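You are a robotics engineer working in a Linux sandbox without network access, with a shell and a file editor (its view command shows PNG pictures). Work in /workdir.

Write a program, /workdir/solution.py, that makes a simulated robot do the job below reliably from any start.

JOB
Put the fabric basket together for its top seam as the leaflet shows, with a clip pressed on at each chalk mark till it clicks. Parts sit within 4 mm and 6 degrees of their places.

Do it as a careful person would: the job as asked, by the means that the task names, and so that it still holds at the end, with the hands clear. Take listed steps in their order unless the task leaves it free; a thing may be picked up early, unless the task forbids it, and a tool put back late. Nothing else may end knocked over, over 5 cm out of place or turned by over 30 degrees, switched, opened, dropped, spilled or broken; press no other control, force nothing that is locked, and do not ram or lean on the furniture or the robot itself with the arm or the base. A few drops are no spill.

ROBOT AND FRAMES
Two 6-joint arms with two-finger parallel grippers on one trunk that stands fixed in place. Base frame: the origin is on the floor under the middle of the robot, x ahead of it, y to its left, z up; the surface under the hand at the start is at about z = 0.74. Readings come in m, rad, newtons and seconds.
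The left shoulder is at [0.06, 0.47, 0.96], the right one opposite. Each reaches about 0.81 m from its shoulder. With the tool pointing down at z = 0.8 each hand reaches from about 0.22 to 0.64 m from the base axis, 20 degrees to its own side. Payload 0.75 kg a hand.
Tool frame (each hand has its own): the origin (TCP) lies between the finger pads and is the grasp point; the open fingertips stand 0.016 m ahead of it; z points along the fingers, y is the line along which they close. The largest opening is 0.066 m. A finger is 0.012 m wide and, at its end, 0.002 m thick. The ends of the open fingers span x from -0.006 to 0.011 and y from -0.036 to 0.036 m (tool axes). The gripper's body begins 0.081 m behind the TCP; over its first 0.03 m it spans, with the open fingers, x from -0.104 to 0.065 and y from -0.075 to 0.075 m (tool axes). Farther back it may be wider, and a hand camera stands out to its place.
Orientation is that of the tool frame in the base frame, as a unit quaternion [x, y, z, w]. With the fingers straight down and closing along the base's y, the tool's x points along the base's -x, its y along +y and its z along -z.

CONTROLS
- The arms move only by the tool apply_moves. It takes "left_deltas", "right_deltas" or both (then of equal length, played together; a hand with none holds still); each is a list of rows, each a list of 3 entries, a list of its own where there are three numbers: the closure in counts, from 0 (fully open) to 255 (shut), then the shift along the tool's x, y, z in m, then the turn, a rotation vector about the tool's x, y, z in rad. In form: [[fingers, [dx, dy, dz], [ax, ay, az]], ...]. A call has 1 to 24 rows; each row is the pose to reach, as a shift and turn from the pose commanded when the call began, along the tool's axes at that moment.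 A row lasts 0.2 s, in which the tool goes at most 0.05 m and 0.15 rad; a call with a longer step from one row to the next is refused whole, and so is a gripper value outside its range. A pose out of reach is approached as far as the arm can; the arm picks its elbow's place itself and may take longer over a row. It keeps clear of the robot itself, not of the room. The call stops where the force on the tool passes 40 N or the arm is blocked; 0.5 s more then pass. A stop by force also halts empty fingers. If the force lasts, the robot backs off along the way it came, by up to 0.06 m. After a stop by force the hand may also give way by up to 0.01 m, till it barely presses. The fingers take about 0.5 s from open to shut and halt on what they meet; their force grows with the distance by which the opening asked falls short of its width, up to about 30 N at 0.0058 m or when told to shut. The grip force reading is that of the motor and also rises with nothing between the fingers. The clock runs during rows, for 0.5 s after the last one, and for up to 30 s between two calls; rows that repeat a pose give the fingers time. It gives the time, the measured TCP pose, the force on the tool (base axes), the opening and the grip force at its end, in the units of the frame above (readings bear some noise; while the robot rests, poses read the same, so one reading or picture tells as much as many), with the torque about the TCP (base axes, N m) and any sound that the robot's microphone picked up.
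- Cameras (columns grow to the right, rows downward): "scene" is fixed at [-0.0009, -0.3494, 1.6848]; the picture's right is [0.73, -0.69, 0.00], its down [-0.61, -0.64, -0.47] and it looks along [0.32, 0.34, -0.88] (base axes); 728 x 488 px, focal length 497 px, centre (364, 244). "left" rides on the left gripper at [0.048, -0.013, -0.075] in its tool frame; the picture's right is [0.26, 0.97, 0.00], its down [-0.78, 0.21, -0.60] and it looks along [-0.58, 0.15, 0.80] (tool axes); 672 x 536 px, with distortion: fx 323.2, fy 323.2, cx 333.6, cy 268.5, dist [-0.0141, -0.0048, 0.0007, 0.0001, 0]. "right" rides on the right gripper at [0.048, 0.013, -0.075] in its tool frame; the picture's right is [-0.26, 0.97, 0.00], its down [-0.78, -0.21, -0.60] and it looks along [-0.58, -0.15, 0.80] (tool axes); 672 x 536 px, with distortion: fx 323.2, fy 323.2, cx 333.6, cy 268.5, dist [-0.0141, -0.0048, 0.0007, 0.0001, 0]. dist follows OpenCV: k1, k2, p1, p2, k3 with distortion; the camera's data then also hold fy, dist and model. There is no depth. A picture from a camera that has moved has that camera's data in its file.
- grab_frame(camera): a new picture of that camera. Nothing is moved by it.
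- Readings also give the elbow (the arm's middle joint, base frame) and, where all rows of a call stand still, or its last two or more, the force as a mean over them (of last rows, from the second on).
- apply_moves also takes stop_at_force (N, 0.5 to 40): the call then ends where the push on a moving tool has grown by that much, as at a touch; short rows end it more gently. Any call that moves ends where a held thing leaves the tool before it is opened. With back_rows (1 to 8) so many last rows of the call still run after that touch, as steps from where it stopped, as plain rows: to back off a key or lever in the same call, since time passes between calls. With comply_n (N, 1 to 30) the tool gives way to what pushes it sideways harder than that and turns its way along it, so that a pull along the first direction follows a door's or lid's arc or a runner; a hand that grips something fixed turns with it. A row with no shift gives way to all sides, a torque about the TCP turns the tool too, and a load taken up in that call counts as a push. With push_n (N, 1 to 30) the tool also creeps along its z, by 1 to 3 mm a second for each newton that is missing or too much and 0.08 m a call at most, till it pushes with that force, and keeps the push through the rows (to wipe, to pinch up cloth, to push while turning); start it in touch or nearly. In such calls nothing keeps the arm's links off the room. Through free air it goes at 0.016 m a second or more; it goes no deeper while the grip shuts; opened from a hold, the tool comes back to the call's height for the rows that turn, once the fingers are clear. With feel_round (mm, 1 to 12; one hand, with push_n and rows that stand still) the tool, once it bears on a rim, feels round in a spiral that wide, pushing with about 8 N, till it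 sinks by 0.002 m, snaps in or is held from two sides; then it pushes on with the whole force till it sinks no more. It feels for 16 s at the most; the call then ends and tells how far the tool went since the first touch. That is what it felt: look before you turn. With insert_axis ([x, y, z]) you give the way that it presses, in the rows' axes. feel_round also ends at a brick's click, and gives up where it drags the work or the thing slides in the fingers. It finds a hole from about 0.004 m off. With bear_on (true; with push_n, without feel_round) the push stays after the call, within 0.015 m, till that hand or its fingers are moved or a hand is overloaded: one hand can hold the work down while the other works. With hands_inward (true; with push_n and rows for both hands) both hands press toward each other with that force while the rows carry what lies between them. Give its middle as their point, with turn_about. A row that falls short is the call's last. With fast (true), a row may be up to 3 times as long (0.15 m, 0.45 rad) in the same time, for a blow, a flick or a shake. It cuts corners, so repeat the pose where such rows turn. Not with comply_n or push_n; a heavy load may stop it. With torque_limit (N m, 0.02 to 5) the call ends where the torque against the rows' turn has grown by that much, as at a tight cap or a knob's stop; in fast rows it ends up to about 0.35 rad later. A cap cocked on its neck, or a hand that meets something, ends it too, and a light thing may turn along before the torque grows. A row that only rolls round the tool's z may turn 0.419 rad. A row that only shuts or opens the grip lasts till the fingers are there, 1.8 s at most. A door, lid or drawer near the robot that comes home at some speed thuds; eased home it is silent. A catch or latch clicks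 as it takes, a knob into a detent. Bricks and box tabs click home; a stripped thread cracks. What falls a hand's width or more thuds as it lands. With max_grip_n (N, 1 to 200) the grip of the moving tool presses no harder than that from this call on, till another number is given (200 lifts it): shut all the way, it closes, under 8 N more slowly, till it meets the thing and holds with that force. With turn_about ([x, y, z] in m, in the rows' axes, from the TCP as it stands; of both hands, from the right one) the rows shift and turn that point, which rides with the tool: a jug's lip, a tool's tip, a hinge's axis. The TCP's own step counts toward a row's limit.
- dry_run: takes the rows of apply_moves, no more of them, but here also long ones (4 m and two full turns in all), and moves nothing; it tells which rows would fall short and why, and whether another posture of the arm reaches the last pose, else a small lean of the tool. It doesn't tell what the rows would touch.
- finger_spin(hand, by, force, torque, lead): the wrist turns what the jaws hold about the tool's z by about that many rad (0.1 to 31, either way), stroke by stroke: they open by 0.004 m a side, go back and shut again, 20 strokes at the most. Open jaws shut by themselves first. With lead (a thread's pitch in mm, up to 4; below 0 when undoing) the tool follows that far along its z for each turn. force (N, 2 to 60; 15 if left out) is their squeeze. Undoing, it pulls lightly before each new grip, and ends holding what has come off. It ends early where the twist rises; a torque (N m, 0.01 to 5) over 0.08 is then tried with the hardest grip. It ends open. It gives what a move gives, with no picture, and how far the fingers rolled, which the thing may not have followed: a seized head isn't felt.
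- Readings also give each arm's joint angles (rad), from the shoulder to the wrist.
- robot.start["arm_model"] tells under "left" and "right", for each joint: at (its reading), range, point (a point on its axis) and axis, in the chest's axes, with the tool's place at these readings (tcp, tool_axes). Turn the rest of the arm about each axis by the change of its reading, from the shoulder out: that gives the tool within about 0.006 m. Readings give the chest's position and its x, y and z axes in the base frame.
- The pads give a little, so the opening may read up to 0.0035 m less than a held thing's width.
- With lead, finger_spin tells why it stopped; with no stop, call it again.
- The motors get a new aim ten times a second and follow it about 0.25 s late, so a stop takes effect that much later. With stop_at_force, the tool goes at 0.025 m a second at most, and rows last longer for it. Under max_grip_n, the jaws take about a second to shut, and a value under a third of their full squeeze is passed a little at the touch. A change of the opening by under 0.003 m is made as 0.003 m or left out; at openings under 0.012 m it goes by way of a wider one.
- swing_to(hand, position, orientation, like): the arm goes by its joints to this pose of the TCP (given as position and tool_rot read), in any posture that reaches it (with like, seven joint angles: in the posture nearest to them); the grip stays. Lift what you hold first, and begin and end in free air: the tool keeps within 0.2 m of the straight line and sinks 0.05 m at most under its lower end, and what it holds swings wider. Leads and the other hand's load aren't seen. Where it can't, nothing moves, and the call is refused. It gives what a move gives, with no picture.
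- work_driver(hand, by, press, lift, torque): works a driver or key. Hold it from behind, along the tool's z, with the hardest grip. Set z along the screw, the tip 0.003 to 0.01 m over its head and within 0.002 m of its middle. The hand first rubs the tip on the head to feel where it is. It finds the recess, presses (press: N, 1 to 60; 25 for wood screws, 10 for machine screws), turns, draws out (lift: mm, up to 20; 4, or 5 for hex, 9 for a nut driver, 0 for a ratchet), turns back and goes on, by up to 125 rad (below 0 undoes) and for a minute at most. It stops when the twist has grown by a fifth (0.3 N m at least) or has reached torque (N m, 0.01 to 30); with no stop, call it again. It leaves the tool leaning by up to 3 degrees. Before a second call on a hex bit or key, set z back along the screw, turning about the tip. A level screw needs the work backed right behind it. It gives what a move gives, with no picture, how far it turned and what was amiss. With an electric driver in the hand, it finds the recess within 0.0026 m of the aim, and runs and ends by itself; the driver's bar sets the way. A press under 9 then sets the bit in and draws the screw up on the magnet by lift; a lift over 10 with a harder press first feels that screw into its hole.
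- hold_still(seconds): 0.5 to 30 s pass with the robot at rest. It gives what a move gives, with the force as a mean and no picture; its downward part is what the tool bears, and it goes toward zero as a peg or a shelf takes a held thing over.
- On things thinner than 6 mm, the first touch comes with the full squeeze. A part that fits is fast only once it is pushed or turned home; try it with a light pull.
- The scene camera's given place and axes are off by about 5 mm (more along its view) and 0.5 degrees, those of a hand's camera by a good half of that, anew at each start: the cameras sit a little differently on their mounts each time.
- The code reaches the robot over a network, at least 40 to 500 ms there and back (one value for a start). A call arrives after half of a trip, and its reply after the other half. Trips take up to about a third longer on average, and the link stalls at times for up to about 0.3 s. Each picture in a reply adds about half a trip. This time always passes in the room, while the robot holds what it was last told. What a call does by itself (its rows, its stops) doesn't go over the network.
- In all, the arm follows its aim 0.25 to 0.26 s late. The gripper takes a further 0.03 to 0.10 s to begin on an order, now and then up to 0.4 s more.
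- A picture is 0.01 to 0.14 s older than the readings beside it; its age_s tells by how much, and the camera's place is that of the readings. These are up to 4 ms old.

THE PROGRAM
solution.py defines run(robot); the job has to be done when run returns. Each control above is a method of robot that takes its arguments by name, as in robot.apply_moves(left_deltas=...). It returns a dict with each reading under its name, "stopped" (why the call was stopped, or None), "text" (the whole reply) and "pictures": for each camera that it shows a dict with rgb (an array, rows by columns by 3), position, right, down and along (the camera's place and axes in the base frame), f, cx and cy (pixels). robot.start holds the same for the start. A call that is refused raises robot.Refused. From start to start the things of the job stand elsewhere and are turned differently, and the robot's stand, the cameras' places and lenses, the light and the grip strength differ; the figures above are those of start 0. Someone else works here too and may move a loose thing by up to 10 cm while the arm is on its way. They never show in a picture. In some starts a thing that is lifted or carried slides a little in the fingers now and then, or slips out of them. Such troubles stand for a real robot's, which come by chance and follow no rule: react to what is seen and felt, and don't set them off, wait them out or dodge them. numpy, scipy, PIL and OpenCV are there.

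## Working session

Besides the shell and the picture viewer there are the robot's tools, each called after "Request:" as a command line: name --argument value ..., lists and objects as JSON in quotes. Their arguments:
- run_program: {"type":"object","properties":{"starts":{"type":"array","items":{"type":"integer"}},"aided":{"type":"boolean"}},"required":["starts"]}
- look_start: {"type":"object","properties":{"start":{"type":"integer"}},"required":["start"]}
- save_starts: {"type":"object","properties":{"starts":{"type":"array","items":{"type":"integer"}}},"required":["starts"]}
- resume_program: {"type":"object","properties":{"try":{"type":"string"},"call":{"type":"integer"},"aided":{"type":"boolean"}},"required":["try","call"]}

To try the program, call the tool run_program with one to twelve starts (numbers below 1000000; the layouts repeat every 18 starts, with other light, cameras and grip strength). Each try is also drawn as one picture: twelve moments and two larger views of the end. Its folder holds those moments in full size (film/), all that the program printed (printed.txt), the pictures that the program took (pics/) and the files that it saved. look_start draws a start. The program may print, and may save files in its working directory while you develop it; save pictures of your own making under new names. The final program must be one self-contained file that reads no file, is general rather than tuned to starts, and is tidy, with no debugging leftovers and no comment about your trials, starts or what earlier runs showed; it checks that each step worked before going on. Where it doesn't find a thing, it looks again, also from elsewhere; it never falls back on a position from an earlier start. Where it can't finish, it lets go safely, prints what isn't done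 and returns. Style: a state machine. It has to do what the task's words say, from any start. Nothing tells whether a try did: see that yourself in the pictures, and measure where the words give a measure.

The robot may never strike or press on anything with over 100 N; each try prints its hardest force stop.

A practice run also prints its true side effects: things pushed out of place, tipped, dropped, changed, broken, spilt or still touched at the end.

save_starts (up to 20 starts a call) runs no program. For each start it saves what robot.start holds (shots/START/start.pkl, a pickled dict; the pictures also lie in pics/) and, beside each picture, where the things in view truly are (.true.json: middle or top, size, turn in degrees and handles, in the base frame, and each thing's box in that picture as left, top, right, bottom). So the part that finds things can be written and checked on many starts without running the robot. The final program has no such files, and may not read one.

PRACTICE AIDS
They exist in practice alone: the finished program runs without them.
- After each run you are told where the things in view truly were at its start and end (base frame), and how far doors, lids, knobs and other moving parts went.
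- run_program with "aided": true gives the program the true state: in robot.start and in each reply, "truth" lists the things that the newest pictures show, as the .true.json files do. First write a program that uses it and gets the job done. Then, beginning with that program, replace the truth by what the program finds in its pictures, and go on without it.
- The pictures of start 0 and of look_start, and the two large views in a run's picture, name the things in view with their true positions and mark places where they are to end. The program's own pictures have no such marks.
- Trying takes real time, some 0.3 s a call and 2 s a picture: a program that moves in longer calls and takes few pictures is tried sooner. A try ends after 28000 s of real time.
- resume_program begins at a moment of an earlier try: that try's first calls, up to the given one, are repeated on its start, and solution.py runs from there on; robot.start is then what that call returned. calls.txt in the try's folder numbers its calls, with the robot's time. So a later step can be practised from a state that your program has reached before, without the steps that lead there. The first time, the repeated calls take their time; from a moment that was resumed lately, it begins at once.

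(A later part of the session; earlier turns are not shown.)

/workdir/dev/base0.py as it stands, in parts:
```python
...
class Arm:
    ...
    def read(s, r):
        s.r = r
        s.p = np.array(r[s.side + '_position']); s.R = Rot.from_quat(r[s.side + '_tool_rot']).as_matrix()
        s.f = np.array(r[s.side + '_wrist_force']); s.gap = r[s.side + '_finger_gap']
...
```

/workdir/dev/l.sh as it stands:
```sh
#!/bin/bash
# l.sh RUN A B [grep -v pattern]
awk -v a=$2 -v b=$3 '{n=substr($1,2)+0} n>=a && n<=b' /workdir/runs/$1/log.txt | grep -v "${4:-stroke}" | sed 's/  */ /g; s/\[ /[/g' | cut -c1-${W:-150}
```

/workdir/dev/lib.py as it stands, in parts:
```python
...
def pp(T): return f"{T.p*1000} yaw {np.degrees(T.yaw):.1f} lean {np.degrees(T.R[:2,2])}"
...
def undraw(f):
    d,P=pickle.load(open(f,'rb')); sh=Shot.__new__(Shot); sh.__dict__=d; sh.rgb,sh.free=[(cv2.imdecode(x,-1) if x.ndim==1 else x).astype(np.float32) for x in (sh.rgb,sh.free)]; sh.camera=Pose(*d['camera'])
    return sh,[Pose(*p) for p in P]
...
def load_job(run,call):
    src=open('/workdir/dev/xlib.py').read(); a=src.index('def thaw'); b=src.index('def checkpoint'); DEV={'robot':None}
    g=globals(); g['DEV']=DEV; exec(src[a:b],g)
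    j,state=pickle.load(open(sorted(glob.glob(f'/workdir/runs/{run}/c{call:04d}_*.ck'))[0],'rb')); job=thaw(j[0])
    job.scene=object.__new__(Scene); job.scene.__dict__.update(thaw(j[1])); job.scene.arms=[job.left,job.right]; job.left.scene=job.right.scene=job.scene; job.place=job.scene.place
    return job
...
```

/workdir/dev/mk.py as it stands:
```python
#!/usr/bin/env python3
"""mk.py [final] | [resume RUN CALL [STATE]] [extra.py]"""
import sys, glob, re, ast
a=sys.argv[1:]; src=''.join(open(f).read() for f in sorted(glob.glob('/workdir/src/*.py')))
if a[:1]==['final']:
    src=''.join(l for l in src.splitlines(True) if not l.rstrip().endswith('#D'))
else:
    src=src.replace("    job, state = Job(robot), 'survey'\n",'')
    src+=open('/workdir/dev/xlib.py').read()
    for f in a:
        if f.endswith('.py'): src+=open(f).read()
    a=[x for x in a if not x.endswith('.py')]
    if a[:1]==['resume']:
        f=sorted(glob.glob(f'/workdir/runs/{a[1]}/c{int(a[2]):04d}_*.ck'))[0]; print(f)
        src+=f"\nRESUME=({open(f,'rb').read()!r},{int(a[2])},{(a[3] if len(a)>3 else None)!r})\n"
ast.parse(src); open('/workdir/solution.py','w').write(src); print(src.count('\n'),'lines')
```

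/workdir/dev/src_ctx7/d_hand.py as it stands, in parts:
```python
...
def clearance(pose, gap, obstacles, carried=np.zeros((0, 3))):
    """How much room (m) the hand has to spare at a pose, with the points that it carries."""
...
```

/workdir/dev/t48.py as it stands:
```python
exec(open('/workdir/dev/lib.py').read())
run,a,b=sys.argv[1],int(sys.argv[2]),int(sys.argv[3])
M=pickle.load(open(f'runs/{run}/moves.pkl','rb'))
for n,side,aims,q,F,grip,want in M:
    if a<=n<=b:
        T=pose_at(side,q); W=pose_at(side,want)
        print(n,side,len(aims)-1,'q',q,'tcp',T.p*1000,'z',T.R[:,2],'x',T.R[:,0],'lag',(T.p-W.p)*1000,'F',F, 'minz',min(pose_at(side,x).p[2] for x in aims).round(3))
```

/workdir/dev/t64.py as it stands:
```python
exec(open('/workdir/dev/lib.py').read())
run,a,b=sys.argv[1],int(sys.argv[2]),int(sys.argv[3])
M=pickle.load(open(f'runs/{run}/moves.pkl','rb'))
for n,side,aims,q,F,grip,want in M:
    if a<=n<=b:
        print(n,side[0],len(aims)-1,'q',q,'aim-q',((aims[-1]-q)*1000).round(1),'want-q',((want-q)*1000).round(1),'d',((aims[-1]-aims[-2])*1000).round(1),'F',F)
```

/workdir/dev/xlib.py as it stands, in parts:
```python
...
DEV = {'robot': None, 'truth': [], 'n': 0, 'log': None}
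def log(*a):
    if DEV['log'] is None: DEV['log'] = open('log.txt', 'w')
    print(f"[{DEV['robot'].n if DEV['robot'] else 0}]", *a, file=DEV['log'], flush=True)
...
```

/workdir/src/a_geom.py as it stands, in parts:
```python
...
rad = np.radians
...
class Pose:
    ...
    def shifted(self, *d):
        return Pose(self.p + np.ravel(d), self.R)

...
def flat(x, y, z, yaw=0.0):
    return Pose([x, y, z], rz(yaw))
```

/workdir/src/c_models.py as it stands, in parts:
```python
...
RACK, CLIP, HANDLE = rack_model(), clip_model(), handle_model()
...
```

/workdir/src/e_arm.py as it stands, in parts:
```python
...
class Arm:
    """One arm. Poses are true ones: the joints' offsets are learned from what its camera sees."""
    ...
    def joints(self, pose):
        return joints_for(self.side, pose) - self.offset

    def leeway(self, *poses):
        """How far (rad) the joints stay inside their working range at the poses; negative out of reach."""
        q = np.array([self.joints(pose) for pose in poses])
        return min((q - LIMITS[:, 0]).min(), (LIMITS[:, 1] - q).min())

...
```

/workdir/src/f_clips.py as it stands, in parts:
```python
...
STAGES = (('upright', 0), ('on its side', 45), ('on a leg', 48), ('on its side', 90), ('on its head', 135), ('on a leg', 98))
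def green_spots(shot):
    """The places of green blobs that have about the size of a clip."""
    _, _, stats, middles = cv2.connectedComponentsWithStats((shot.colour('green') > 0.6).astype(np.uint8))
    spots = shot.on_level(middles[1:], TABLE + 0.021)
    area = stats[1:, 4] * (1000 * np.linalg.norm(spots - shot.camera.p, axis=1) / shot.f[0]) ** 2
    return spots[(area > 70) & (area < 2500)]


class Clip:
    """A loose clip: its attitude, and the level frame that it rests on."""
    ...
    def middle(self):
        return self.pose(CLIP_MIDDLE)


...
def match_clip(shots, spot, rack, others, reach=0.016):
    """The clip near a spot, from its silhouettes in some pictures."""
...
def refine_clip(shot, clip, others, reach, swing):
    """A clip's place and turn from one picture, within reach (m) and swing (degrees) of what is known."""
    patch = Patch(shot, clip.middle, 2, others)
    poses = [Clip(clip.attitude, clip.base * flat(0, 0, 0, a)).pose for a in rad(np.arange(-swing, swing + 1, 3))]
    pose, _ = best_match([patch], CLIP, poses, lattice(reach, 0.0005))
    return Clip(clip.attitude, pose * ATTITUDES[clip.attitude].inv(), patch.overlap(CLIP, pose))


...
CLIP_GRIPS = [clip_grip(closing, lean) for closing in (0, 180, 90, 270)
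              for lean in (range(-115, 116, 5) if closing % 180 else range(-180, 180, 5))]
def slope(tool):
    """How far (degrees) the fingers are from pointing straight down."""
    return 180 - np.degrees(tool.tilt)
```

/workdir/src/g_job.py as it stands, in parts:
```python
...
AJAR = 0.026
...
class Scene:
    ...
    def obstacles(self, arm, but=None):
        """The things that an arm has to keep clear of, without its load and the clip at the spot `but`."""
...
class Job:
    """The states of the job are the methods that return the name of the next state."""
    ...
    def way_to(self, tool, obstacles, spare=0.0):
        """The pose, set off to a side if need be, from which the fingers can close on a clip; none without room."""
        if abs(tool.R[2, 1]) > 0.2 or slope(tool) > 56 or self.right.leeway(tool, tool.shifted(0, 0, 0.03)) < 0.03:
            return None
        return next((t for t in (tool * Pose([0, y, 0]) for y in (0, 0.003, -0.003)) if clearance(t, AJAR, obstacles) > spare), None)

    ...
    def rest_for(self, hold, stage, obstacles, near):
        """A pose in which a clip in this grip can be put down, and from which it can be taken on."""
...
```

```bash
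cd /workdir && W=150 dev/l.sh 033_start41 198 216 "TRUE"; python3 dev/t48.py 033_start41 203 212 | cut -c1-220; ls runs/033_start41/d02[01]*.jpg | xargs -n1 basename | tr '\n' ' '
```

```text
[198] STATE check_sheet t=367
[199] STATE take_sheet t=367
[202] rack 0.88 112 [-0.86 0.04 -0.89] rot [-0.05 -0.13 -0.17]
[202] sheet 0.96 72 [0.76 0.53 0.51] rot [0.04 -0.04 -0. ]
[206] stroke [-0.18 -0.3 0.03] [-9.67 2.54 4.08]
[207] stroke [0.38 -2.18 -0.67] [-4.09 -1.9 -2.97]
[208] stroke [1.99 0.7 2.07] [4.86 -11.17 2.71]
[209] grasp [-13.08 0. 55. ] rot [-177.27 0. -31.26] [1.87 1.18 -3.31] rot [-0.12 0.27 0.02] 0.0012
[210] ## None thud, thud
[210] lifted [0.66 0.03 -5.79] [4.3 0.8 -4.5]
[210] STATE put_sheet t=392
[212] basket 0.97 143 [-0.03 -3.26 -0.34] rot [-0.22 -0.11 0.19]
[212] in hand 0.97 57 [-1.14 -0.43 0.88] rot [-0.51 0.62 -0.08]
[213] stroke [-0.43 0.84 -0.06] [-4.78 5.99 -2.64]
[214] stroke [0.24 -0.79 0.3 ] [2.4 -1.08 -0.9 ]
[215] stroke [0.01 -0.1 -0.24] [2.17 -4.71 4.05]
[216] in hand 0.90 53 [-0.28 0.03 0.23] rot [0.02 0.41 0.01]
[216] gap 0.81 158 [-0.5 -0.5 0. ]
203 right 2 q [ 0.33  0.54  1.32 -0.05  1.11 -0.06] tcp [ 559.7 -306.5  902.4] z [ 0.17  0.01 -0.99] x [-0.9  -0.4  -0.16] lag [3.17 0.24 1.58] F [-2.4 -1.2  0.8] minz 0.901
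204 right 24 q [0.19 0.88 0.91 0.28 1.31 1.38] tcp [ 612.8 -308.7  849.6] z [ 0.    0.27 -0.96] x [-0.31  0.92  0.26] lag [-6.45  2.78  7.63] F [-9.3 -0.4  0.5] minz 0.849
205 right 4 q [0.17 0.93 0.84 0.33 1.34 1.57] tcp [ 619.3 -309.8  842.8] z [-0.01  0.32 -0.95] x [-0.1   0.94  0.32] lag [0.05 1.68 0.83] F [-9.3 -1.6  0.1] minz 0.842
206 right 7 q [0.17 0.98 0.88 0.34 1.25 1.54] tcp [ 619.3 -310.8  801.9] z [-0.01  0.32 -0.95] x [-0.1   0.94  0.31] lag [ 0.12  0.37 -0.11] F [ 1.4 -0.4  2.8] minz 0.798
207 right 8 q [0.17 0.98 0.87 0.33 1.26 1.54] tcp [ 618.8 -309.   803.1] z [-0.02  0.31 -0.95] x [-0.1   0.95  0.31] lag [-0.38  2.17  1.09] F [-0.5  0.7  2.9] minz 0.798
208 right 8 q [0.17 0.99 0.88 0.32 1.26 1.55] tcp [ 617.2 -311.9  798.6] z [-0.02  0.3  -0.95] x [-0.09  0.95  0.3 ] lag [-1.98 -0.73 -3.41] F [-8.7 -2.   1.9] minz 0.797
209 right 2 q [0.17 0.98 0.88 0.32 1.25 1.54] tcp [ 618.  -311.8  798.3] z [-0.02  0.3  -0.95] x [-0.1   0.95  0.3 ] lag [-1.18 -0.63 -3.71] F [5.5 0.5 4.6] minz 0.797
210 right 6 q [0.17 0.95 0.84 0.32 1.33 1.56] tcp [ 619.9 -311.4  831.2] z [-0.01  0.3  -0.95] x [-0.1   0.95  0.3 ] lag [ 0.66  0.04 -5.77] F [ 4.3  0.8 -4.5] minz 0.797
211 right 18 q [-0.17  0.02  2.06  0.25  1.13  1.17] tcp [ 378.  -481.   916.2] z [-0.02  0.23 -0.97] x [-0.11  0.97  0.23] lag [ 0.18 -0.04 -0.91] F [1.3 0.7 2.1] minz 0.851
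d0202_sheet.jpg d0212_basket.jpg d0212_held.jpg d0216_held.jpg d0216_over.jpg 
```

```bash
cd /workdir && R=runs/033_start41; ls $R/film | tr '\n' ' '; sed -n '200,213p' $R/calls.txt | cut -c1-200; ls $R/pics | grep png | tr '\n' ' ' | cut -c1-900; python3 dev/mont.py -c 3 -s 0.55 $R/d0080_spots.jpg $R/d0202_sheet.jpg $R/d0312_spots.jpg
```

```text
00_0s.png 01_36s.png 02_76s.png 03_112s.png 04_170s.png 05_240s.png 06_335s.png 07_467s.png 08_650s.png 09_761s.png 10_893s.png 11_1008s.png 200 372.4 s apply_moves
201 373.8 s apply_moves
202 373.8 s grab_frame
203 375.2 s apply_moves
204 380.7 s apply_moves
205 382.1 s apply_moves
206 384.0 s apply_moves
207 386.4 s apply_moves
208 388.6 s apply_moves
209 389.9 s apply_moves
210 391.6 s apply_moves
211 395.9 s apply_moves
212 395.9 s grab_frame
213 398.8 s apply_moves
000_left.png 000_right.png 000_scene.png 004_right.png 006_right.png 009_right.png 012_right.png 015_right.png 017_right.png 020_right.png 024_left.png 026_left.png 029_left.png 031_left.png 034_left.png 036_left.png 040_left.png 048_left.png 051_left.png 063_left.png 065_left.png 068_left.png 073_left.png 081_left.png 084_left.png 096_left.png 100_right.png 102_right.png 104_right.png 106_right.png 111_right.png 121_right.png 128_right.png 131_right.png 134_right.png 138_right.png 151_right.png 154_right.png 160_right.png 162_right.png 166_right.png 174_right.png 176_right.png 186_right.png 191_right.png 194_right.png 198_right.png 206_right.png 208_right.png 218_right.png 220_right.png 224_right.png 229_right.png 236_right.png 240_right.png 251_right.png 255_right.png 260_right.png 264_right.png 272_right.png 275_right.png 283_right.png 288_right.png 291_right.png 297_right.png 303_rig
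```

View /workdir/v/a.png

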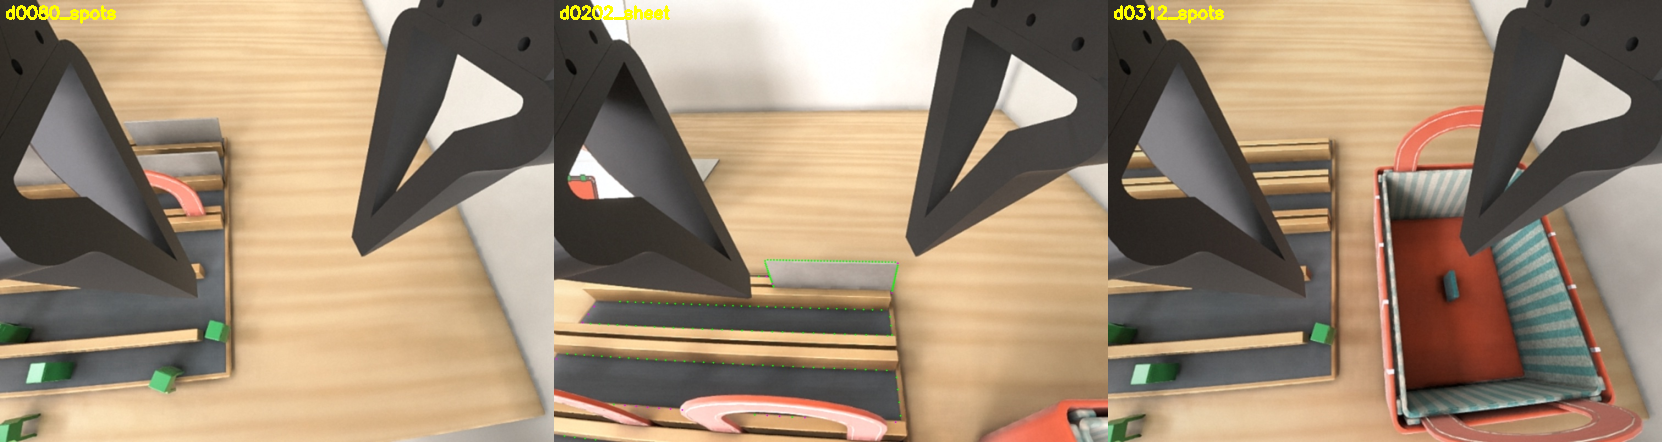

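```bash
cd /workdir && R=runs/033_start41; python3 -c "
import cv2
print(cv2.imread('$R/film/05_240s.png').shape)"; python3 dev/mont.py -n -c 3 -s 0.8 $R/film/00_0s.png $R/film/04_170s.png $R/film/05_240s.png $R/film/06_335s.png $R/film/07_467s.png $R/film/11_1008s.png
```

```text
(400, 640, 3)
```

View /workdir/v/a.png

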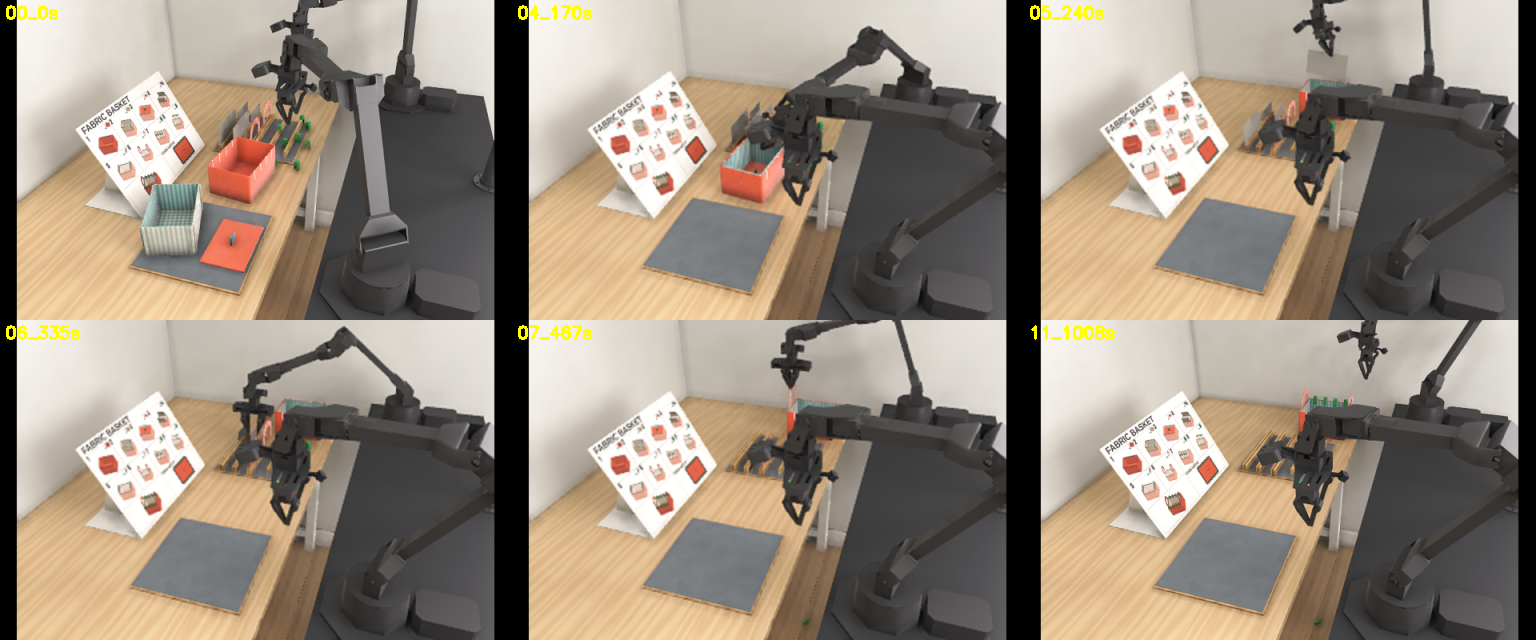

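```bash
cd /workdir && cat > dev/t66.py <<'E'
exec(open('/workdir/dev/lib.py').read())
run=sys.argv[1]; x0,x1,y0,y1=map(float,sys.argv[2:6])
for f in sorted(glob.glob(f'runs/{run}/d*.pkl')):
    n=int(f.split('/d')[-1][:4])
    if not int(sys.argv[6])<=n<=int(sys.argv[7]): continue
    shot,_=undraw(f)
    s=[(p[:2]*1000).round().tolist() for p in green_spots(shot) if x0<p[0]<x1 and y0<p[1]<y1]
    if s: print(f.split('/')[-1],s)
E
python3 dev/t66.py 033_start41 0.25 0.39 -0.40 -0.22 0 260
```

```text
d0003_rack.pkl [[384.0, -314.0]]
d0005_rack.pkl [[382.0, -324.0]]
d0009_rack.pkl [[360.0, -300.0]]
d0011_rack.pkl [[367.0, -298.0]]
d0022_shell.pkl [[381.0, -326.0]]
d0080_spots.pkl [[368.0, -295.0]]
d0096_held.pkl [[369.0, -281.0]]
d0102_shell.pkl [[368.0, -293.0]]
d0104_shell.pkl [[366.0, -288.0]]
d0121_basket.pkl [[368.0, -294.0]]
d0121_held.pkl [[368.0, -294.0]]
d0124_held.pkl [[368.0, -294.0]]
d0124_over.pkl [[368.0, -294.0]]
d0129_over.pkl [[368.0, -295.0]]
d0131_over.pkl [[368.0, -295.0]]
d0135_held.pkl [[368.0, -295.0]]
d0135_over.pkl [[368.0, -295.0]]
d0142_after.pkl [[368.0, -295.0]]
d0153_basket.pkl [[368.0, -295.0]]
d0153_held.pkl [[368.0, -295.0]]
d0157_held.pkl [[369.0, -297.0]]
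d0157_over.pkl [[369.0, -297.0]]
d0160_over.pkl [[369.0, -295.0]]
d0164_held.pkl [[375.0, -304.0]]
d0164_over.pkl [[375.0, -304.0]]
d0171_after.pkl [[374.0, -306.0]]
```

```bash
cd /workdir && cat > dev/x_watch.py <<'E'
_send = Arm.send
def _watch(tag):
    r = DEV['robot'].r.grab_frame(camera='scene')
    print(tag, r.get('time_s'), r.get('heard'), [(t['name'][-5:], t['centre'], t['tilt']) for t in r['truth'] if ('clip' in t['name'] and t['centre'][0] < 0.395 and t['centre'][1] < -0.19) or 'board' in t['name']])
def send(self, aims, **o):
    _send(self, aims, **o); _watch(DEV['robot'].n)
Arm.send = send
Job.put_sheet = lambda self: None
E
python3 dev/mk.py resume 033_start41 199 dev/x_watch.py
```

```text
/workdir/runs/033_start41/c0199_take_sheet.ck
2063 lines
```

Request:
resume_program --try "033_start41" --call 199 --aided true

```text
start 41: the program ran to its end; ended at 392 s after 19 calls; force stops 0; side effects: basket short0 is still touched; picture: runs/034_start41/film.png
truly, at the start (base frame, m): basket shell middle [0.488, 0.072, 0.79], turned -96.0 degrees; striped lining middle [0.579, 0.353, 0.796], turned -70.0 degrees; base pad middle [0.415, 0.352, 0.765], turned -89.0 degrees; long stiffener middle [0.623, -0.148, 0.794], turned -90.0 degrees; short stiffener middle [0.622, -0.3, 0.777], turned -90.0 degrees; basket handle middle [0.519, -0.138, 0.8], turned -90.0 degrees; long stiffener middle [0.573, -0.148, 0.794], turned -90.0 degrees; short stiffener middle [0.572, -0.3, 0.777], turned -90.0 degrees; basket handle middle [0.519, -0.282, 0.8], turned -90.0 degrees; binding clip middle [0.419, -0.041, 0.749], turned -8.0 degrees; binding clip middle [0.415, -0.158, 0.764], turned 161.0 degrees; binding clip middle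 [0.459, -0.24, 0.769], turned -90.0 degrees; binding clip middle [0.4, -0.346, 0.764], turned 162.0 degrees; binding clip middle [0.344, -0.044, 0.756], turned -108.0 degrees; binding clip middle [0.339, -0.182, 0.756], turned 92.0 degrees; binding clip middle [0.38, -0.206, 0.764], turned -1.0 degrees
truly, at the end (base frame, m): basket shell middle [0.43, -0.47, 0.79], turned -180.0 degrees; striped lining middle [0.431, -0.47, 0.792], turned -180.0 degrees; base pad middle [0.432, -0.47, 0.765], turned -180.0 degrees; long stiffener middle [0.432, -0.535, 0.79], turned 0.0 degrees; short stiffener middle [0.622, -0.299, 0.809], turned -90.0 degrees; basket handle middle [0.519, -0.138, 0.8], turned -90.0 degrees; long stiffener middle [0.431, -0.405, 0.79], turned 0.0 degrees; basket handle middle [0.518, -0.282, 0.8], turned -90.0 degrees; binding clip middle [0.419, -0.041, 0.749], turned -8.0 degrees; binding clip middle [0.415, -0.158, 0.764], turned 161.0 degrees; binding clip middle [0.458, -0.24, 0.769], turned -90.0 degrees; binding clip middle [0.399, -0.346, 0.764], turned 162.0 degrees; binding clip middle [0.344, -0.044, 0.756], turned -108.0 degrees; binding clip middle [0.339, -0.182, 0.756], turned 92.0 degrees; binding clip middle [0.379, -0.206, 0.764], turned -1.0 degrees; binding clip middle [0.338, -0.319, 0.749], turned -71.0 degrees
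201 None None [(' clip', [0.38, -0.206, 0.764], 0), (' clip', [0.366, -0.304, 0.764], 0)]
203 None None [(' clip', [0.38, -0.206, 0.764], 0), (' clip', [0.366, -0.304, 0.764], 0), ('board', [0.507, -0.21, 0.756], 0)]
205 None None [(' clip', [0.38, -0.206, 0.764], 0), (' clip', [0.366, -0.304, 0.764], 0), ('board', [0.507, -0.21, 0.756], 0)]
206 None None [(' clip', [0.38, -0.206, 0.764], 0), (' clip', [0.366, -0.304, 0.764], 0), ('board', [0.507, -0.21, 0.756], 0)]
207 None None [(' clip', [0.38, -0.206, 0.764], 0), (' clip', [0.366, -0.304, 0.764], 0), ('board', [0.507, -0.21, 0.756], 0)]
208 None None [(' clip', [0.38, -0.206, 0.764], 0), (' clip', [0.366, -0.304, 0.764], 0), ('board', [0.507, -0.21, 0.756], 0)]
209 None None [(' clip', [0.379, -0.206, 0.764], 0), (' clip', [0.338, -0.319, 0.749], 99), ('board', [0.506, -0.21, 0.756], 0)]
210 None None [(' clip', [0.379, -0.206, 0.764], 0), (' clip', [0.338, -0.319, 0.749], 99), ('board', [0.506, -0.21, 0.756], 0)]
```

```bash
cd /workdir && python3 dev/t64.py 033_start41 205 210; python3 - <<'E'
import re,glob,numpy as np
rows=[]
for R in sorted(glob.glob('/workdir/runs/033_*')):
    L=open(R+'/log.txt').read().splitlines(); seq=[]; st=''
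    for l in L:
        if 'STATE' in l: st=l.split()[2]
        if 'stroke' in l:
            v=[float(x) for x in re.findall(r'-?\d+\.\d*',l)]; seq.append((np.linalg.norm(v[:3]),np.linalg.norm(v[3:6])))
        elif seq: rows.append((st,seq)); seq=[]
for st in sorted({r[0] for r in rows}):
    S=[r[1] for r in rows if r[0]==st]
    print(st,len(S),'n',np.bincount([len(s) for s in S]),'final miss pct',np.percentile([s[-1][0] for s in S],[50,80,95,100]).round(1),'twist',np.percentile([s[-1][1] for s in S],[50,80,95,100]).round(1), 'first',np.percentile([s[0][0] for s in S],[50,80,95,100]).round(1))
E
```

```text
205 r 4 q [0.17 0.93 0.84 0.33 1.34 1.57] aim-q [-1.2 -4.7 10.7 -3.4 -9.9  2.3] want-q [  1.4  -2.2   4.5 -12.9  -3.8   6.3] d [ 0.  0.  0. -0.  0.  0.] F [-9.3 -1.6  0.1]
206 r 7 q [0.17 0.98 0.88 0.34 1.25 1.54] aim-q [ 5.1  0.5 13.4 -1.2 -5.  -5.2] want-q [  2.5   3.   -8.4 -10.8   8.5   4.8] d [ 0.7  6.2  2.8  2.  -8.2 -4.5] F [ 1.4 -0.4  2.8]
207 r 8 q [0.17 0.98 0.87 0.33 1.26 1.54] aim-q [  2.5  -0.6  18.7  -4.  -11.   -5.9] want-q [-2.4 -0.8  4.6 -4.  -5.2 -0.1] d [ 0.7  6.2  2.8  2.  -8.2 -4.5] F [-0.5  0.7  2.9]
208 r 8 q [0.17 0.99 0.88 0.32 1.26 1.55] aim-q [  1.7  -4.   14.7   1.8 -12.4 -13.3] want-q [-0.4 -4.6 -1.9  3.7 -3.7 -5.8] d [ 0.7  6.2  2.8  2.  -8.2 -4.5] F [-8.7 -2.   1.9]
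209 r 2 q [0.17 0.98 0.88 0.32 1.25 1.54] aim-q [ 1.5 -1.1  7.8  1.6 -1.  -5.5] want-q [-0.6 -1.6 -8.8  3.6  7.6  2.1] d [0. 0. 0. 0. 0. 0.] F [5.5 0.5 4.6]
210 r 6 q [0.17 0.95 0.84 0.32 1.33 1.56] aim-q [  1.4 -36.6   4.6  -5.4  -0.    1.3] want-q [ -0.4 -12.7   5.5   1.1   4.5   8. ] d [ 0.  -6.9 -6.4 -1.3 12.5  4.9] F [ 4.3  0.8 -4.5]
press_clip 124 n [ 0 33 27 64] final miss pct [0.7 1.2 1.8 2.3] twist [ 4.   5.7  6.8 10.6] first [1.1 1.8 2.4 3.7]
put_insert 23 n [ 0  5  6 12] final miss pct [0.8 1.4 1.9 2.6] twist [ 4.3  5.6  8.5 10.6] first [3.1 5.6 7.4 8.2]
put_sheet 171 n [ 0 35 34 20 82] final miss pct [0.3 0.7 1.4 2.2] twist [3.8 5.6 7.4 9.6] first [0.6 1.2 2.  4.1]
rest_clip 22 n [ 0  5 11  6] final miss pct [1.1 1.4 1.9 2.6] twist [5.8 6.9 8.1 9.5] first [2.  3.4 7.  7.8]
take_basket 11 n [0 0 5 6] final miss pct [0.6 1.6 2.  2. ] twist [4.4 6.7 7.1 7.4] first [3.5 4.1 7.1 8.2]
take_clip 110 n [ 0 22 36 52] final miss pct [0.8 1.3 2.2 3.1] twist [ 5.   6.9  9.1 14.9] first [1.6 2.7 4.3 7.7]
take_insert 23 n [ 0  0 13 10] final miss pct [0.9 1.3 1.9 2. ] twist [4.7 6.5 8.5 9.3] first [3.1 4.1 5.5 6. ]
take_sheet 66 n [ 0 16 22 28] final miss pct [0.8 1.3 1.9 3.1] twist [ 5.   7.   8.5 12.5] first [1.4 2.  2.9 4.9]
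```

```bash
cd /workdir && python3 - <<'E'
import re,glob,numpy as np
rows=[]
for R in sorted(glob.glob('/workdir/runs/03[013]_*')):
    L=open(R+'/log.txt').read().splitlines(); seq=[]; st=''
    for l in L:
        if 'STATE' in l: st=l.split()[2]
        if 'stroke' in l: seq.append([float(x) for x in re.findall(r'-?\d+\.\d*',l)])
        elif seq: rows.append((st,np.array(seq))); seq=[]
for k in (0,1,2):
  for lo,hi in ((0,1),(1,2),(2,3.5),(3.5,10)):
    P=[(s[k],s[k+1]) for st,s in rows if len(s)>k+1 and lo<np.linalg.norm(s[k,:3])<hi]
    if len(P)<5: continue
    a,b=np.array(P).transpose(1,0,2)
    print(k,lo,hi,len(P),'slope xyz',((a*b).sum(0)/(a*a).sum(0))[:3].round(2),'all',round((a[:,:3]*b[:,:3]).sum()/(a[:,:3]**2).sum(),2),'rms next',np.sqrt((b[:,:3]**2).mean(0)).round(2),'twist slope',round((a[:,3:]*b[:,3:]).sum()/(a[:,3:]**2).sum(),2))
E
```

```text
0 0 1 230 slope xyz [-0.2  -0.14 -0.23] all -0.17 rms next [0.39 0.68 0.31] twist slope -0.1
0 1 2 379 slope xyz [-0.19 -0.24 -0.18] all -0.21 rms next [0.66 0.82 0.48] twist slope -0.13
0 2 3.5 180 slope xyz [-0.04 -0.14  0.01] all -0.08 rms next [0.79 1.   0.63] twist slope -0.07
0 3.5 10 105 slope xyz [0.06 0.04 0.15] all 0.07 rms next [0.95 0.93 0.88] twist slope 0.1
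1 0 1 189 slope xyz [-0.48 -0.32 -0.47] all -0.37 rms next [0.36 0.73 0.3 ] twist slope -0.16
1 1 2 307 slope xyz [-0.45 -0.33 -0.52] all -0.4 rms next [0.79 0.83 0.67] twist slope -0.2
1 2 3.5 68 slope xyz [-0.36 -0.41 -0.4 ] all -0.39 rms next [0.95 1.02 0.81] twist slope -0.32
2 0 1 113 slope xyz [-0.46 -0.1  -0.31] all -0.18 rms next [0.24 0.75 0.26] twist slope -0.1
2 1 2 61 slope xyz [-0.35 -0.38 -0.3 ] all -0.37 rms next [0.25 0.83 0.28] twist slope -0.24
```

```bash
cd /workdir && cat dev/t61.py; W=130 dev/l.sh 033_start48 440 600 "stroke\|TRUE\|match\|basket\|miss\|press \|sink\|down\|STATE\|in hand" | head -70
```

```text
exec(open('/workdir/dev/lib.py').read())
import time
for run,call,att,base,lay in (('031_start49',72,'on its side',flat(.345,-.4303,.74,rad(-121.5)),13),('031_start50',75,'upright',flat(.36248,-.43491,.74,rad(66)),14)):
    job=load_job(run,call); arm=job.right; sc=job.scene; rack=job.place['rack']
    job.bench=flat(0.45,rack.p[1]-0.262,TABLE)
    sc.spots=[np.r_[rack(np.array(t['centre'])-[0.457,-0.26,0])[:2],0.761] for t in things(lay) if 'clip' in t['name']]
    clip=Clip(att,base); sc.spots=[p for p in sc.spots if np.linalg.norm(p-clip.middle)>0.03]; spot=clip.middle.copy(); sc.spots.append(spot); pose=clip.pose
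    t=time.time(); hold,way=job.clip_plan(pose,spot); ob=sc.obstacles(arm,spot)
    for a in STAGES:
        r=job.rest_for(hold,a,ob,spot)
        if r: break
    print('  ',round(slope(hold)),round(slope(pose*hold)),a,pv(r),round(slope(r*hold)),f'{time.time()-t:.1f}',len(job.free_places(spot)))
[443] ## None snap
[451] clip upright [433.63 -71.72 748. ] yaw 87.0 lean [0. 0.] 0.88
[451] grip [3. 0. 41.5] rot [0. 180. 0.] 0 0
[454] before [433.63 -71.22 748. ] yaw 87.0 lean [0. 0.] 0.89
[457] grasp [3. 0. 41.5] rot [0. 180. 0.] [0.18 0.13 -0.55] rot [0.36 0.26 -0.37] 0.0109
[467] ## None snap
[476] clip upright [216.18 -21.76 740. ] yaw 30.0 lean [0. 0.] 0.42
[476] SETBACK in take_clip: there is no clip at this spot
[481] locate rack 0 0.99 299 [399.2 -207.29 740.53] yaw 0.7 lean [0.33 -0.2 ]
[483] spots []
[485] spots []
[487] spots []
[489] spots []
[491] spots [[220.0, -20.0]]
[495] clip on its head [218.71 -26.46 740. ] yaw 46.5 lean [0. 0.] 0.64
[495] grip [4.4 0. 0.38] rot [0. -30. -0.] 30 150
[498] before [214.21 -20.46 740. ] yaw 46.5 lean [0. 0.] 0.49
[498] SETBACK in take_clip: the clip is no longer there
[505] clip on a leg [211.21 -17.96 740. ] yaw 43.5 lean [0. 0.] 0.92
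[505] SETBACK in take_clip: there is no room to take this clip
[514] clip upright [218.06 -23.8 740. ] yaw 39.0 lean [0. 0.] 0.39
[514] SETBACK in take_clip: there is no clip at this spot
[519] locate rack 0 1.00 304 [399.28 -207.64 740.33] yaw 0.7 lean [0.31 -0.07]
[521] spots []
[523] spots []
[525] spots []
[527] spots []
[529] spots [[221.0, -20.0]]
[533] clip on a leg [212.04 -19.16 740. ] yaw 40.5 lean [0. 0.] 0.69
[533] SETBACK in take_clip: there is no room to take this clip
[540] clip on a leg [210.9 -17.99 740. ] yaw 43.5 lean [0. 0.] 0.93
[540] SETBACK in take_clip: there is no room to take this clip
[549] clip on its head [220.24 -24.83 740. ] yaw 40.5 lean [0. 0.] 0.39
[549] SETBACK in take_clip: there is no clip at this spot
[554] locate rack 0 0.99 301 [399.52 -207.64 740.41] yaw 0.7 lean [0.25 -0.12]
[556] spots []
[558] spots []
[560] spots []
[562] spots []
[564] spots [[221.0, -20.0]]
[568] clip on its head [218.25 -25.07 740. ] yaw 46.5 lean [0. 0.] 0.65
[568] grip [4.4 0. 0.38] rot [0. -30. -0.] 30 150
[571] before [212.25 -19.07 740. ] yaw 46.5 lean [0. 0.] 0.48
[571] SETBACK in take_clip: the clip is no longer there
[578] clip on a leg [211.25 -18.07 740. ] yaw 43.5 lean [0. 0.] 0.92
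[578] SETBACK in take_clip: there is no room to take this clip
```

```bash
cd /workdir && cat > dev/t67.py <<'E'
exec(open('/workdir/dev/lib.py').read())
for run,call,att,base in (('033_start41',491,'on a leg',flat(.415,-.0325,.74,rad(171))),('033_start48',499,'on a leg',flat(.2112,-.018,.74,rad(43.5)))):
    f=sorted(glob.glob(f'runs/{run}/c*_take_clip.ck')); call=min((int(x.split('/c')[-1][:4]) for x in f),key=lambda n:abs(n-call))
    job=load_job(run,call); arm=job.right; sc=job.scene; rack=job.place['rack']
    clip=Clip(att,base); sc.spots=[p for p in sc.spots if np.linalg.norm(p-clip.middle)>0.03]; spot=clip.middle.copy(); sc.spots.append(spot); pose=clip.pose
    ob=sc.obstacles(arm,spot); print(run,pp(rack),sc.spots)
    for g in CLIP_GRIPS:
        t=pose*g
        if abs(t.R[2,1])>0.2 or slope(t)>62 or round(slope(g))%10: continue
        cl=[clearance(t,AJAR,[o])*1000 for o in ob]; i=np.argmin(cl)
        print(f' lean {slope(g):.0f} across {abs(g.R[1,1]):.0f} slope {slope(t):.0f} leeway {arm.leeway(t,t.shifted(0,0,.03)):.2f} clear {cl[i]:.1f} {[k for k,v in globals().items() if v is ob[i][0]]} table {clearance(t,AJAR,[])*1000:.1f} q',arm.joints(t), [a for a in STAGES if job.way_to(t,ob,-0.003) and job.rest_for(g,a,ob,spot)])
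E
python3 dev/t67.py; R=runs/033_start48;  ls $R/d0{476,505,495}_clip*; python3 dev/mont.py -c 3 -s 0.5 $R/d0476_clip.jpg $R/d0495_clip.jpg $R/d0505_clip.jpg
```

```text
033_start41 [ 503.95 -202.    740.55] yaw 0.3 lean [0. 0.] [array([ 0.41, -0.03,  0.75])]
 lean 40 across 0 slope 59 leeway -0.36 clear -9.7 ['RACK'] table -9.7 q [ 1.02  1.51  0.19 -0.53  2.39  2.49] []
 lean 50 across 0 slope 49 leeway -0.36 clear 1.0 ['RACK'] table 1.0 q [ 1.01  1.47  0.19 -0.43  2.27  2.53] []
 lean 60 across 0 slope 39 leeway -0.36 clear 1.6 ['RACK'] table 1.6 q [ 0.99  1.44  0.19 -0.35  2.14  2.56] []
 lean 70 across 0 slope 29 leeway -0.36 clear 2.2 ['RACK'] table 2.2 q [ 0.97  1.41  0.19 -0.27  2.01  2.58] []
 lean 80 across 0 slope 19 leeway -0.36 clear 3.0 ['RACK'] table 3.0 q [ 0.95  1.39  0.19 -0.19  1.87  2.58] []
 lean 90 across 0 slope 9 leeway -0.05 clear 4.0 ['RACK'] table 4.0 q [ 0.92  1.2   0.55 -0.11  1.55  2.58] []
 lean 100 across 0 slope 1 leeway 0.15 clear 4.8 ['RACK'] table 4.8 q [ 0.89  1.    0.94 -0.03  1.2   2.53] [('on a leg', 48), ('on a leg', 98)]
 lean 110 across 0 slope 11 leeway 0.26 clear 3.8 ['RACK'] table 3.8 q [0.85 0.89 1.19 0.09 0.92 2.43] [('on a leg', 48), ('on a leg', 98)]
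 lean 110 across 0 slope 11 leeway 0.25 clear 3.8 ['RACK'] table 3.8 q [ 0.86  0.9   1.15  0.09  0.94 -0.7 ] [('on a leg', 48), ('on a leg', 98)]
 lean 100 across 0 slope 1 leeway 0.13 clear 4.8 ['RACK'] table 4.8 q [ 0.89  1.02  0.89 -0.03  1.22 -0.6 ] [('on a leg', 48), ('on a leg', 98)]
 lean 90 across 0 slope 9 leeway -0.13 clear 4.0 ['RACK'] table 4.0 q [ 0.92  1.25  0.44 -0.11  1.6  -0.56] []
 lean 80 across 0 slope 19 leeway -0.36 clear 3.0 ['RACK'] table 3.0 q [ 0.95  1.39  0.19 -0.19  1.87 -0.56] []
 lean 70 across 0 slope 29 leeway -0.36 clear 2.2 ['RACK'] table 2.2 q [ 0.97  1.42  0.19 -0.27  2.01 -0.56] []
 lean 60 across 0 slope 39 leeway -0.36 clear 1.6 ['RACK'] table 1.6 q [ 0.99  1.45  0.19 -0.35  2.14 -0.58] []
 lean 50 across 0 slope 49 leeway -0.36 clear -14.0 ['RACK'] table -14.0 q [ 1.01  1.48  0.19 -0.43  2.26 -0.6 ] []
 lean 40 across 0 slope 59 leeway -0.37 clear -39.5 ['RACK'] table -39.5 q [ 1.02  1.52  0.19 -0.53  2.38 -0.65] []
033_start48 [ 399.2  -207.29  740.53] yaw 0.7 lean [0. 0.] [array([ 0.21, -0.02,  0.75])]
 lean 40 across 0 slope 59 leeway 0.30 clear -9.7 ['RACK'] table -9.7 q [ 0.84  0.85  1.73  1.3   1.06 -2.52] []
 lean 50 across 0 slope 49 leeway 0.38 clear -9.1 ['RACK'] table 1.0 q [ 0.9   0.77  1.74  1.16  0.92 -2.37] []
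 lean 60 across 0 slope 39 leeway 0.44 clear -6.3 ['BASE_PLATE'] table 1.6 q [ 0.96  0.71  1.74  0.98  0.8  -2.16] []
 lean 70 across 0 slope 29 leeway 0.43 clear -8.0 ['BASE_PLATE'] table 2.2 q [ 1.03  0.68  1.71  0.73  0.73 -1.89] []
 lean 80 across 0 slope 19 leeway 0.43 clear -9.7 ['BASE_PLATE'] table 3.0 q [ 1.1   0.67  1.66  0.44  0.73 -1.59] []
 lean 90 across 0 slope 9 leeway 0.47 clear -17.8 ['BASE_PLATE'] table 4.0 q [ 1.18  0.68  1.6   0.17  0.78 -1.31] []
 lean 100 across 0 slope 1 leeway 0.43 clear -25.7 ['BASE_PLATE'] table 4.8 q [ 1.25  0.72  1.51 -0.05  0.89 -1.09] []
 lean 110 across 0 slope 11 leeway 0.37 clear -33.0 ['BASE_PLATE'] table 3.8 q [ 1.31  0.78  1.41 -0.22  1.04 -0.94] []
 lean 110 across 0 slope 11 leeway 0.38 clear -32.8 ['BASE_PLATE'] table 3.8 q [ 1.3   0.77  1.43 -0.22  1.03  2.2 ] []
 lean 100 across 0 slope 1 leeway 0.44 clear -25.4 ['BASE_PLATE'] table 4.8 q [ 1.24  0.71  1.53 -0.05  0.89  2.04] []
 lean 90 across 0 slope 9 leeway 0.47 clear -17.6 ['BASE_PLATE'] table 4.0 q [1.16 0.68 1.61 0.17 0.78 1.81] []
 lean 80 across 0 slope 19 leeway 0.42 clear -9.4 ['BASE_PLATE'] table 3.0 q [1.09 0.67 1.67 0.45 0.72 1.53] []
 lean 70 across 0 slope 29 leeway 0.43 clear -7.1 ['BASE_PLATE'] table 2.2 q [1.02 0.68 1.72 0.73 0.73 1.23] []
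 lean 60 across 0 slope 39 leeway 0.43 clear -8.5 ['RACK'] table 1.6 q [0.95 0.72 1.74 0.98 0.8  0.96] []
 lean 50 across 0 slope 49 leeway 0.37 clear -14.0 ['RACK'] table -14.0 q [0.89 0.78 1.74 1.17 0.92 0.76] []
 lean 40 across 0 slope 59 leeway 0.29 clear -39.5 ['RACK'] table -39.5 q [0.84 0.86 1.72 1.3  1.06 0.61] []
runs/033_start48/d0476_clip.jpg
runs/033_start48/d0476_clip.pkl
runs/033_start48/d0495_clip.jpg
runs/033_start48/d0495_clip.pkl
runs/033_start48/d0505_clip.jpg
runs/033_start48/d0505_clip.pkl
```

View /workdir/v/a.png

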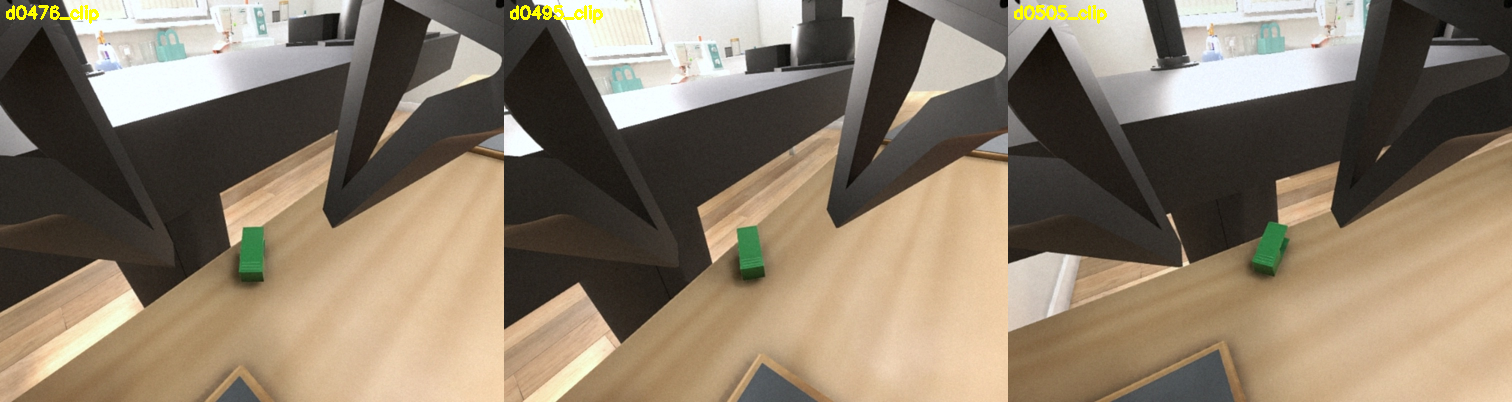

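```bash
cd /workdir && grep -A1 -h "match" runs/033_start48/log.txt | grep "^\[\(476\|495\|505\|514\|533\)\]" | cut -c1-250; cat > dev/t68.py <<'E'
exec(open('/workdir/dev/lib.py').read())
job=load_job('033_start48',499) if glob.glob('runs/033_start48/c0499*') else load_job('033_start48',500); rack=job.place['rack']
for n,spot in ((476,(.22,-.02)),(495,(.22,-.02)),(505,(.218,-.025))):
    shot,_=undraw(f'runs/033_start48/d{n:04d}_clip.pkl'); hid=[(RACK,rack)]
    print(n,shot.camera.p,shot.camera.R[:,2])
    c=match_clip([shot],np.r_[spot,.76],rack,hid)
    t=refine_clip(shot,Clip('on a leg',flat(.2112,-.018,.74,rad(43.5))),hid,0.012,9); print('  true',pp(t.base),t.share,t.middle*1000)
E
python3 dev/t68.py; python3 dev/t48.py 033_start48 471 476 | cut -c1-150
```

```text
[476]       match [('on its head', 30, 0, 0.41), ('upright', 30, 0, 0.42), ('on its head', 21, 0, 0.38), ('upright', 23, 0, 0.37), ('on its head', 40, 0, 0.41), ('upright', 40, 0, 0.41)]
[476]   clip upright [216.18 -21.76 740.  ] yaw 30.0 lean [0. 0.] 0.42
[495]       match [('on its head', 46, 0, 0.64), ('upright', 51, 0, 0.61), ('on its head', 51, 0, 0.63), ('on its head', 39, 0, 0.62), ('upright', 52, 0, 0.61), ('upright', 39, 0, 0.6)]
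[495]   clip on its head [218.71 -26.46 740.  ] yaw 46.5 lean [0. 0.] 0.64
[505]       match [('on a leg', 43, 0, 0.92), ('on a leg', -138, 0, 0.8), ('on a leg', 51, 0, 0.86), ('on its side', -47, 0, 0.77), ('on a leg', 39, 0, 0.89), ('on a leg', -129, 0, 0.77)]
[505]   clip on a leg [211.21 -17.96 740.  ] yaw 43.5 lean [0. 0.] 0.92
[514]       match [('on its head', 30, 0, 0.39), ('upright', 30, 0, 0.39), ('on its head', 21, 0, 0.37), ('on its head', 40, 0, 0.39), ('upright', 21, 0, 0.36), ('upright', 39, 0, 0.39)]
[514]   clip upright [218.06 -23.8  740.  ] yaw 39.0 lean [0. 0.] 0.39
[533]       match [('on its head', 46, 0, 0.65), ('upright', 50, 0, 0.61), ('on its head', 51, 0, 0.64), ('on its head', 39, 0, 0.63), ('upright', 54, 0, 0.61), ('on a leg', 40, 0, 0.69)]
[533]   clip on a leg [212.04 -19.16 740.  ] yaw 40.5 lean [0. 0.] 0.69
476 [ 0.3  -0.09  0.87] [-0.63  0.53 -0.57]
      match [('on a leg', -135, 0, 0.84), ('on a leg', 42, 0, 0.93), ('on its head', 45, 0, 0.82), ('upright', 45, 0, 0.83), ('on its head', 39, 0, 0.83), ('upright', 51, 0, 0.79)]
  true [211.2 -18.  740. ] yaw 43.5 lean [0. 0.] 0.9138653 [211.05 -17.84 748.48]
495 [ 0.3  -0.11  0.86] [-0.56  0.67 -0.49]
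      match [('on a leg', -138, 0, 0.81), ('on a leg', 42, 0, 0.91), ('on its head', 42, 0, 0.83), ('upright', 48, 0, 0.81), ('on a leg', -141, 0, 0.8), ('on a leg', 39, 0, 0.9)]
  true [212.2 -19.5 740. ] yaw 43.5 lean [0. 0.] 0.9155213 [212.05 -19.34 748.48]
505 [ 0.32 -0.06  0.87] [-0.77  0.3  -0.56]
      match [('on a leg', -132, 0, 0.79), ('on a leg', 45, 0, 0.93), ('on a leg', -129, 0, 0.78), ('on a leg', 51, 0, 0.85), ('on its side', -45, 0, 0.72), ('on its head', 39, 0, 0.76)]
  true [211.2 -18.  740. ] yaw 43.5 lean [0. 0.] 0.9391632 [211.05 -17.84 748.48]
471 right 2 q [ 0.17  0.32  1.7  -0.03  1.1   0.19] tcp [ 481.3 -405.8  897.6] z [ 0.03 -0.03 -1.  ] x [-1.    0.01 -0.03] lag [0.61 0.06 0.23] F [ 3.
472 right 16 q [ 1.55  0.26  1.91 -0.44  0.81  1.25] tcp [128.9 -48.2 880. ] z [ 0.31  0.2  -0.93] x [-0.77 -0.52 -0.37] lag [ 0.27 -0.32 -1.04] F [-0
474 right 24 q [ 1.05  0.48  1.51  0.3   1.16 -1.64] tcp [244.6 -36.3 885.4] z [-0.23  0.15 -0.96] x [ 0.81 -0.52 -0.27] lag [-2.92 -1.18 72.41] F [-4
475 right 4 q [ 1.03  0.61  1.56  0.37  1.   -1.85] tcp [249.7 -36.1 812. ] z [-0.26  0.16 -0.95] x [ 0.85 -0.43 -0.3 ] lag [ 2.18 -0.98 -0.99] F [0.3
```

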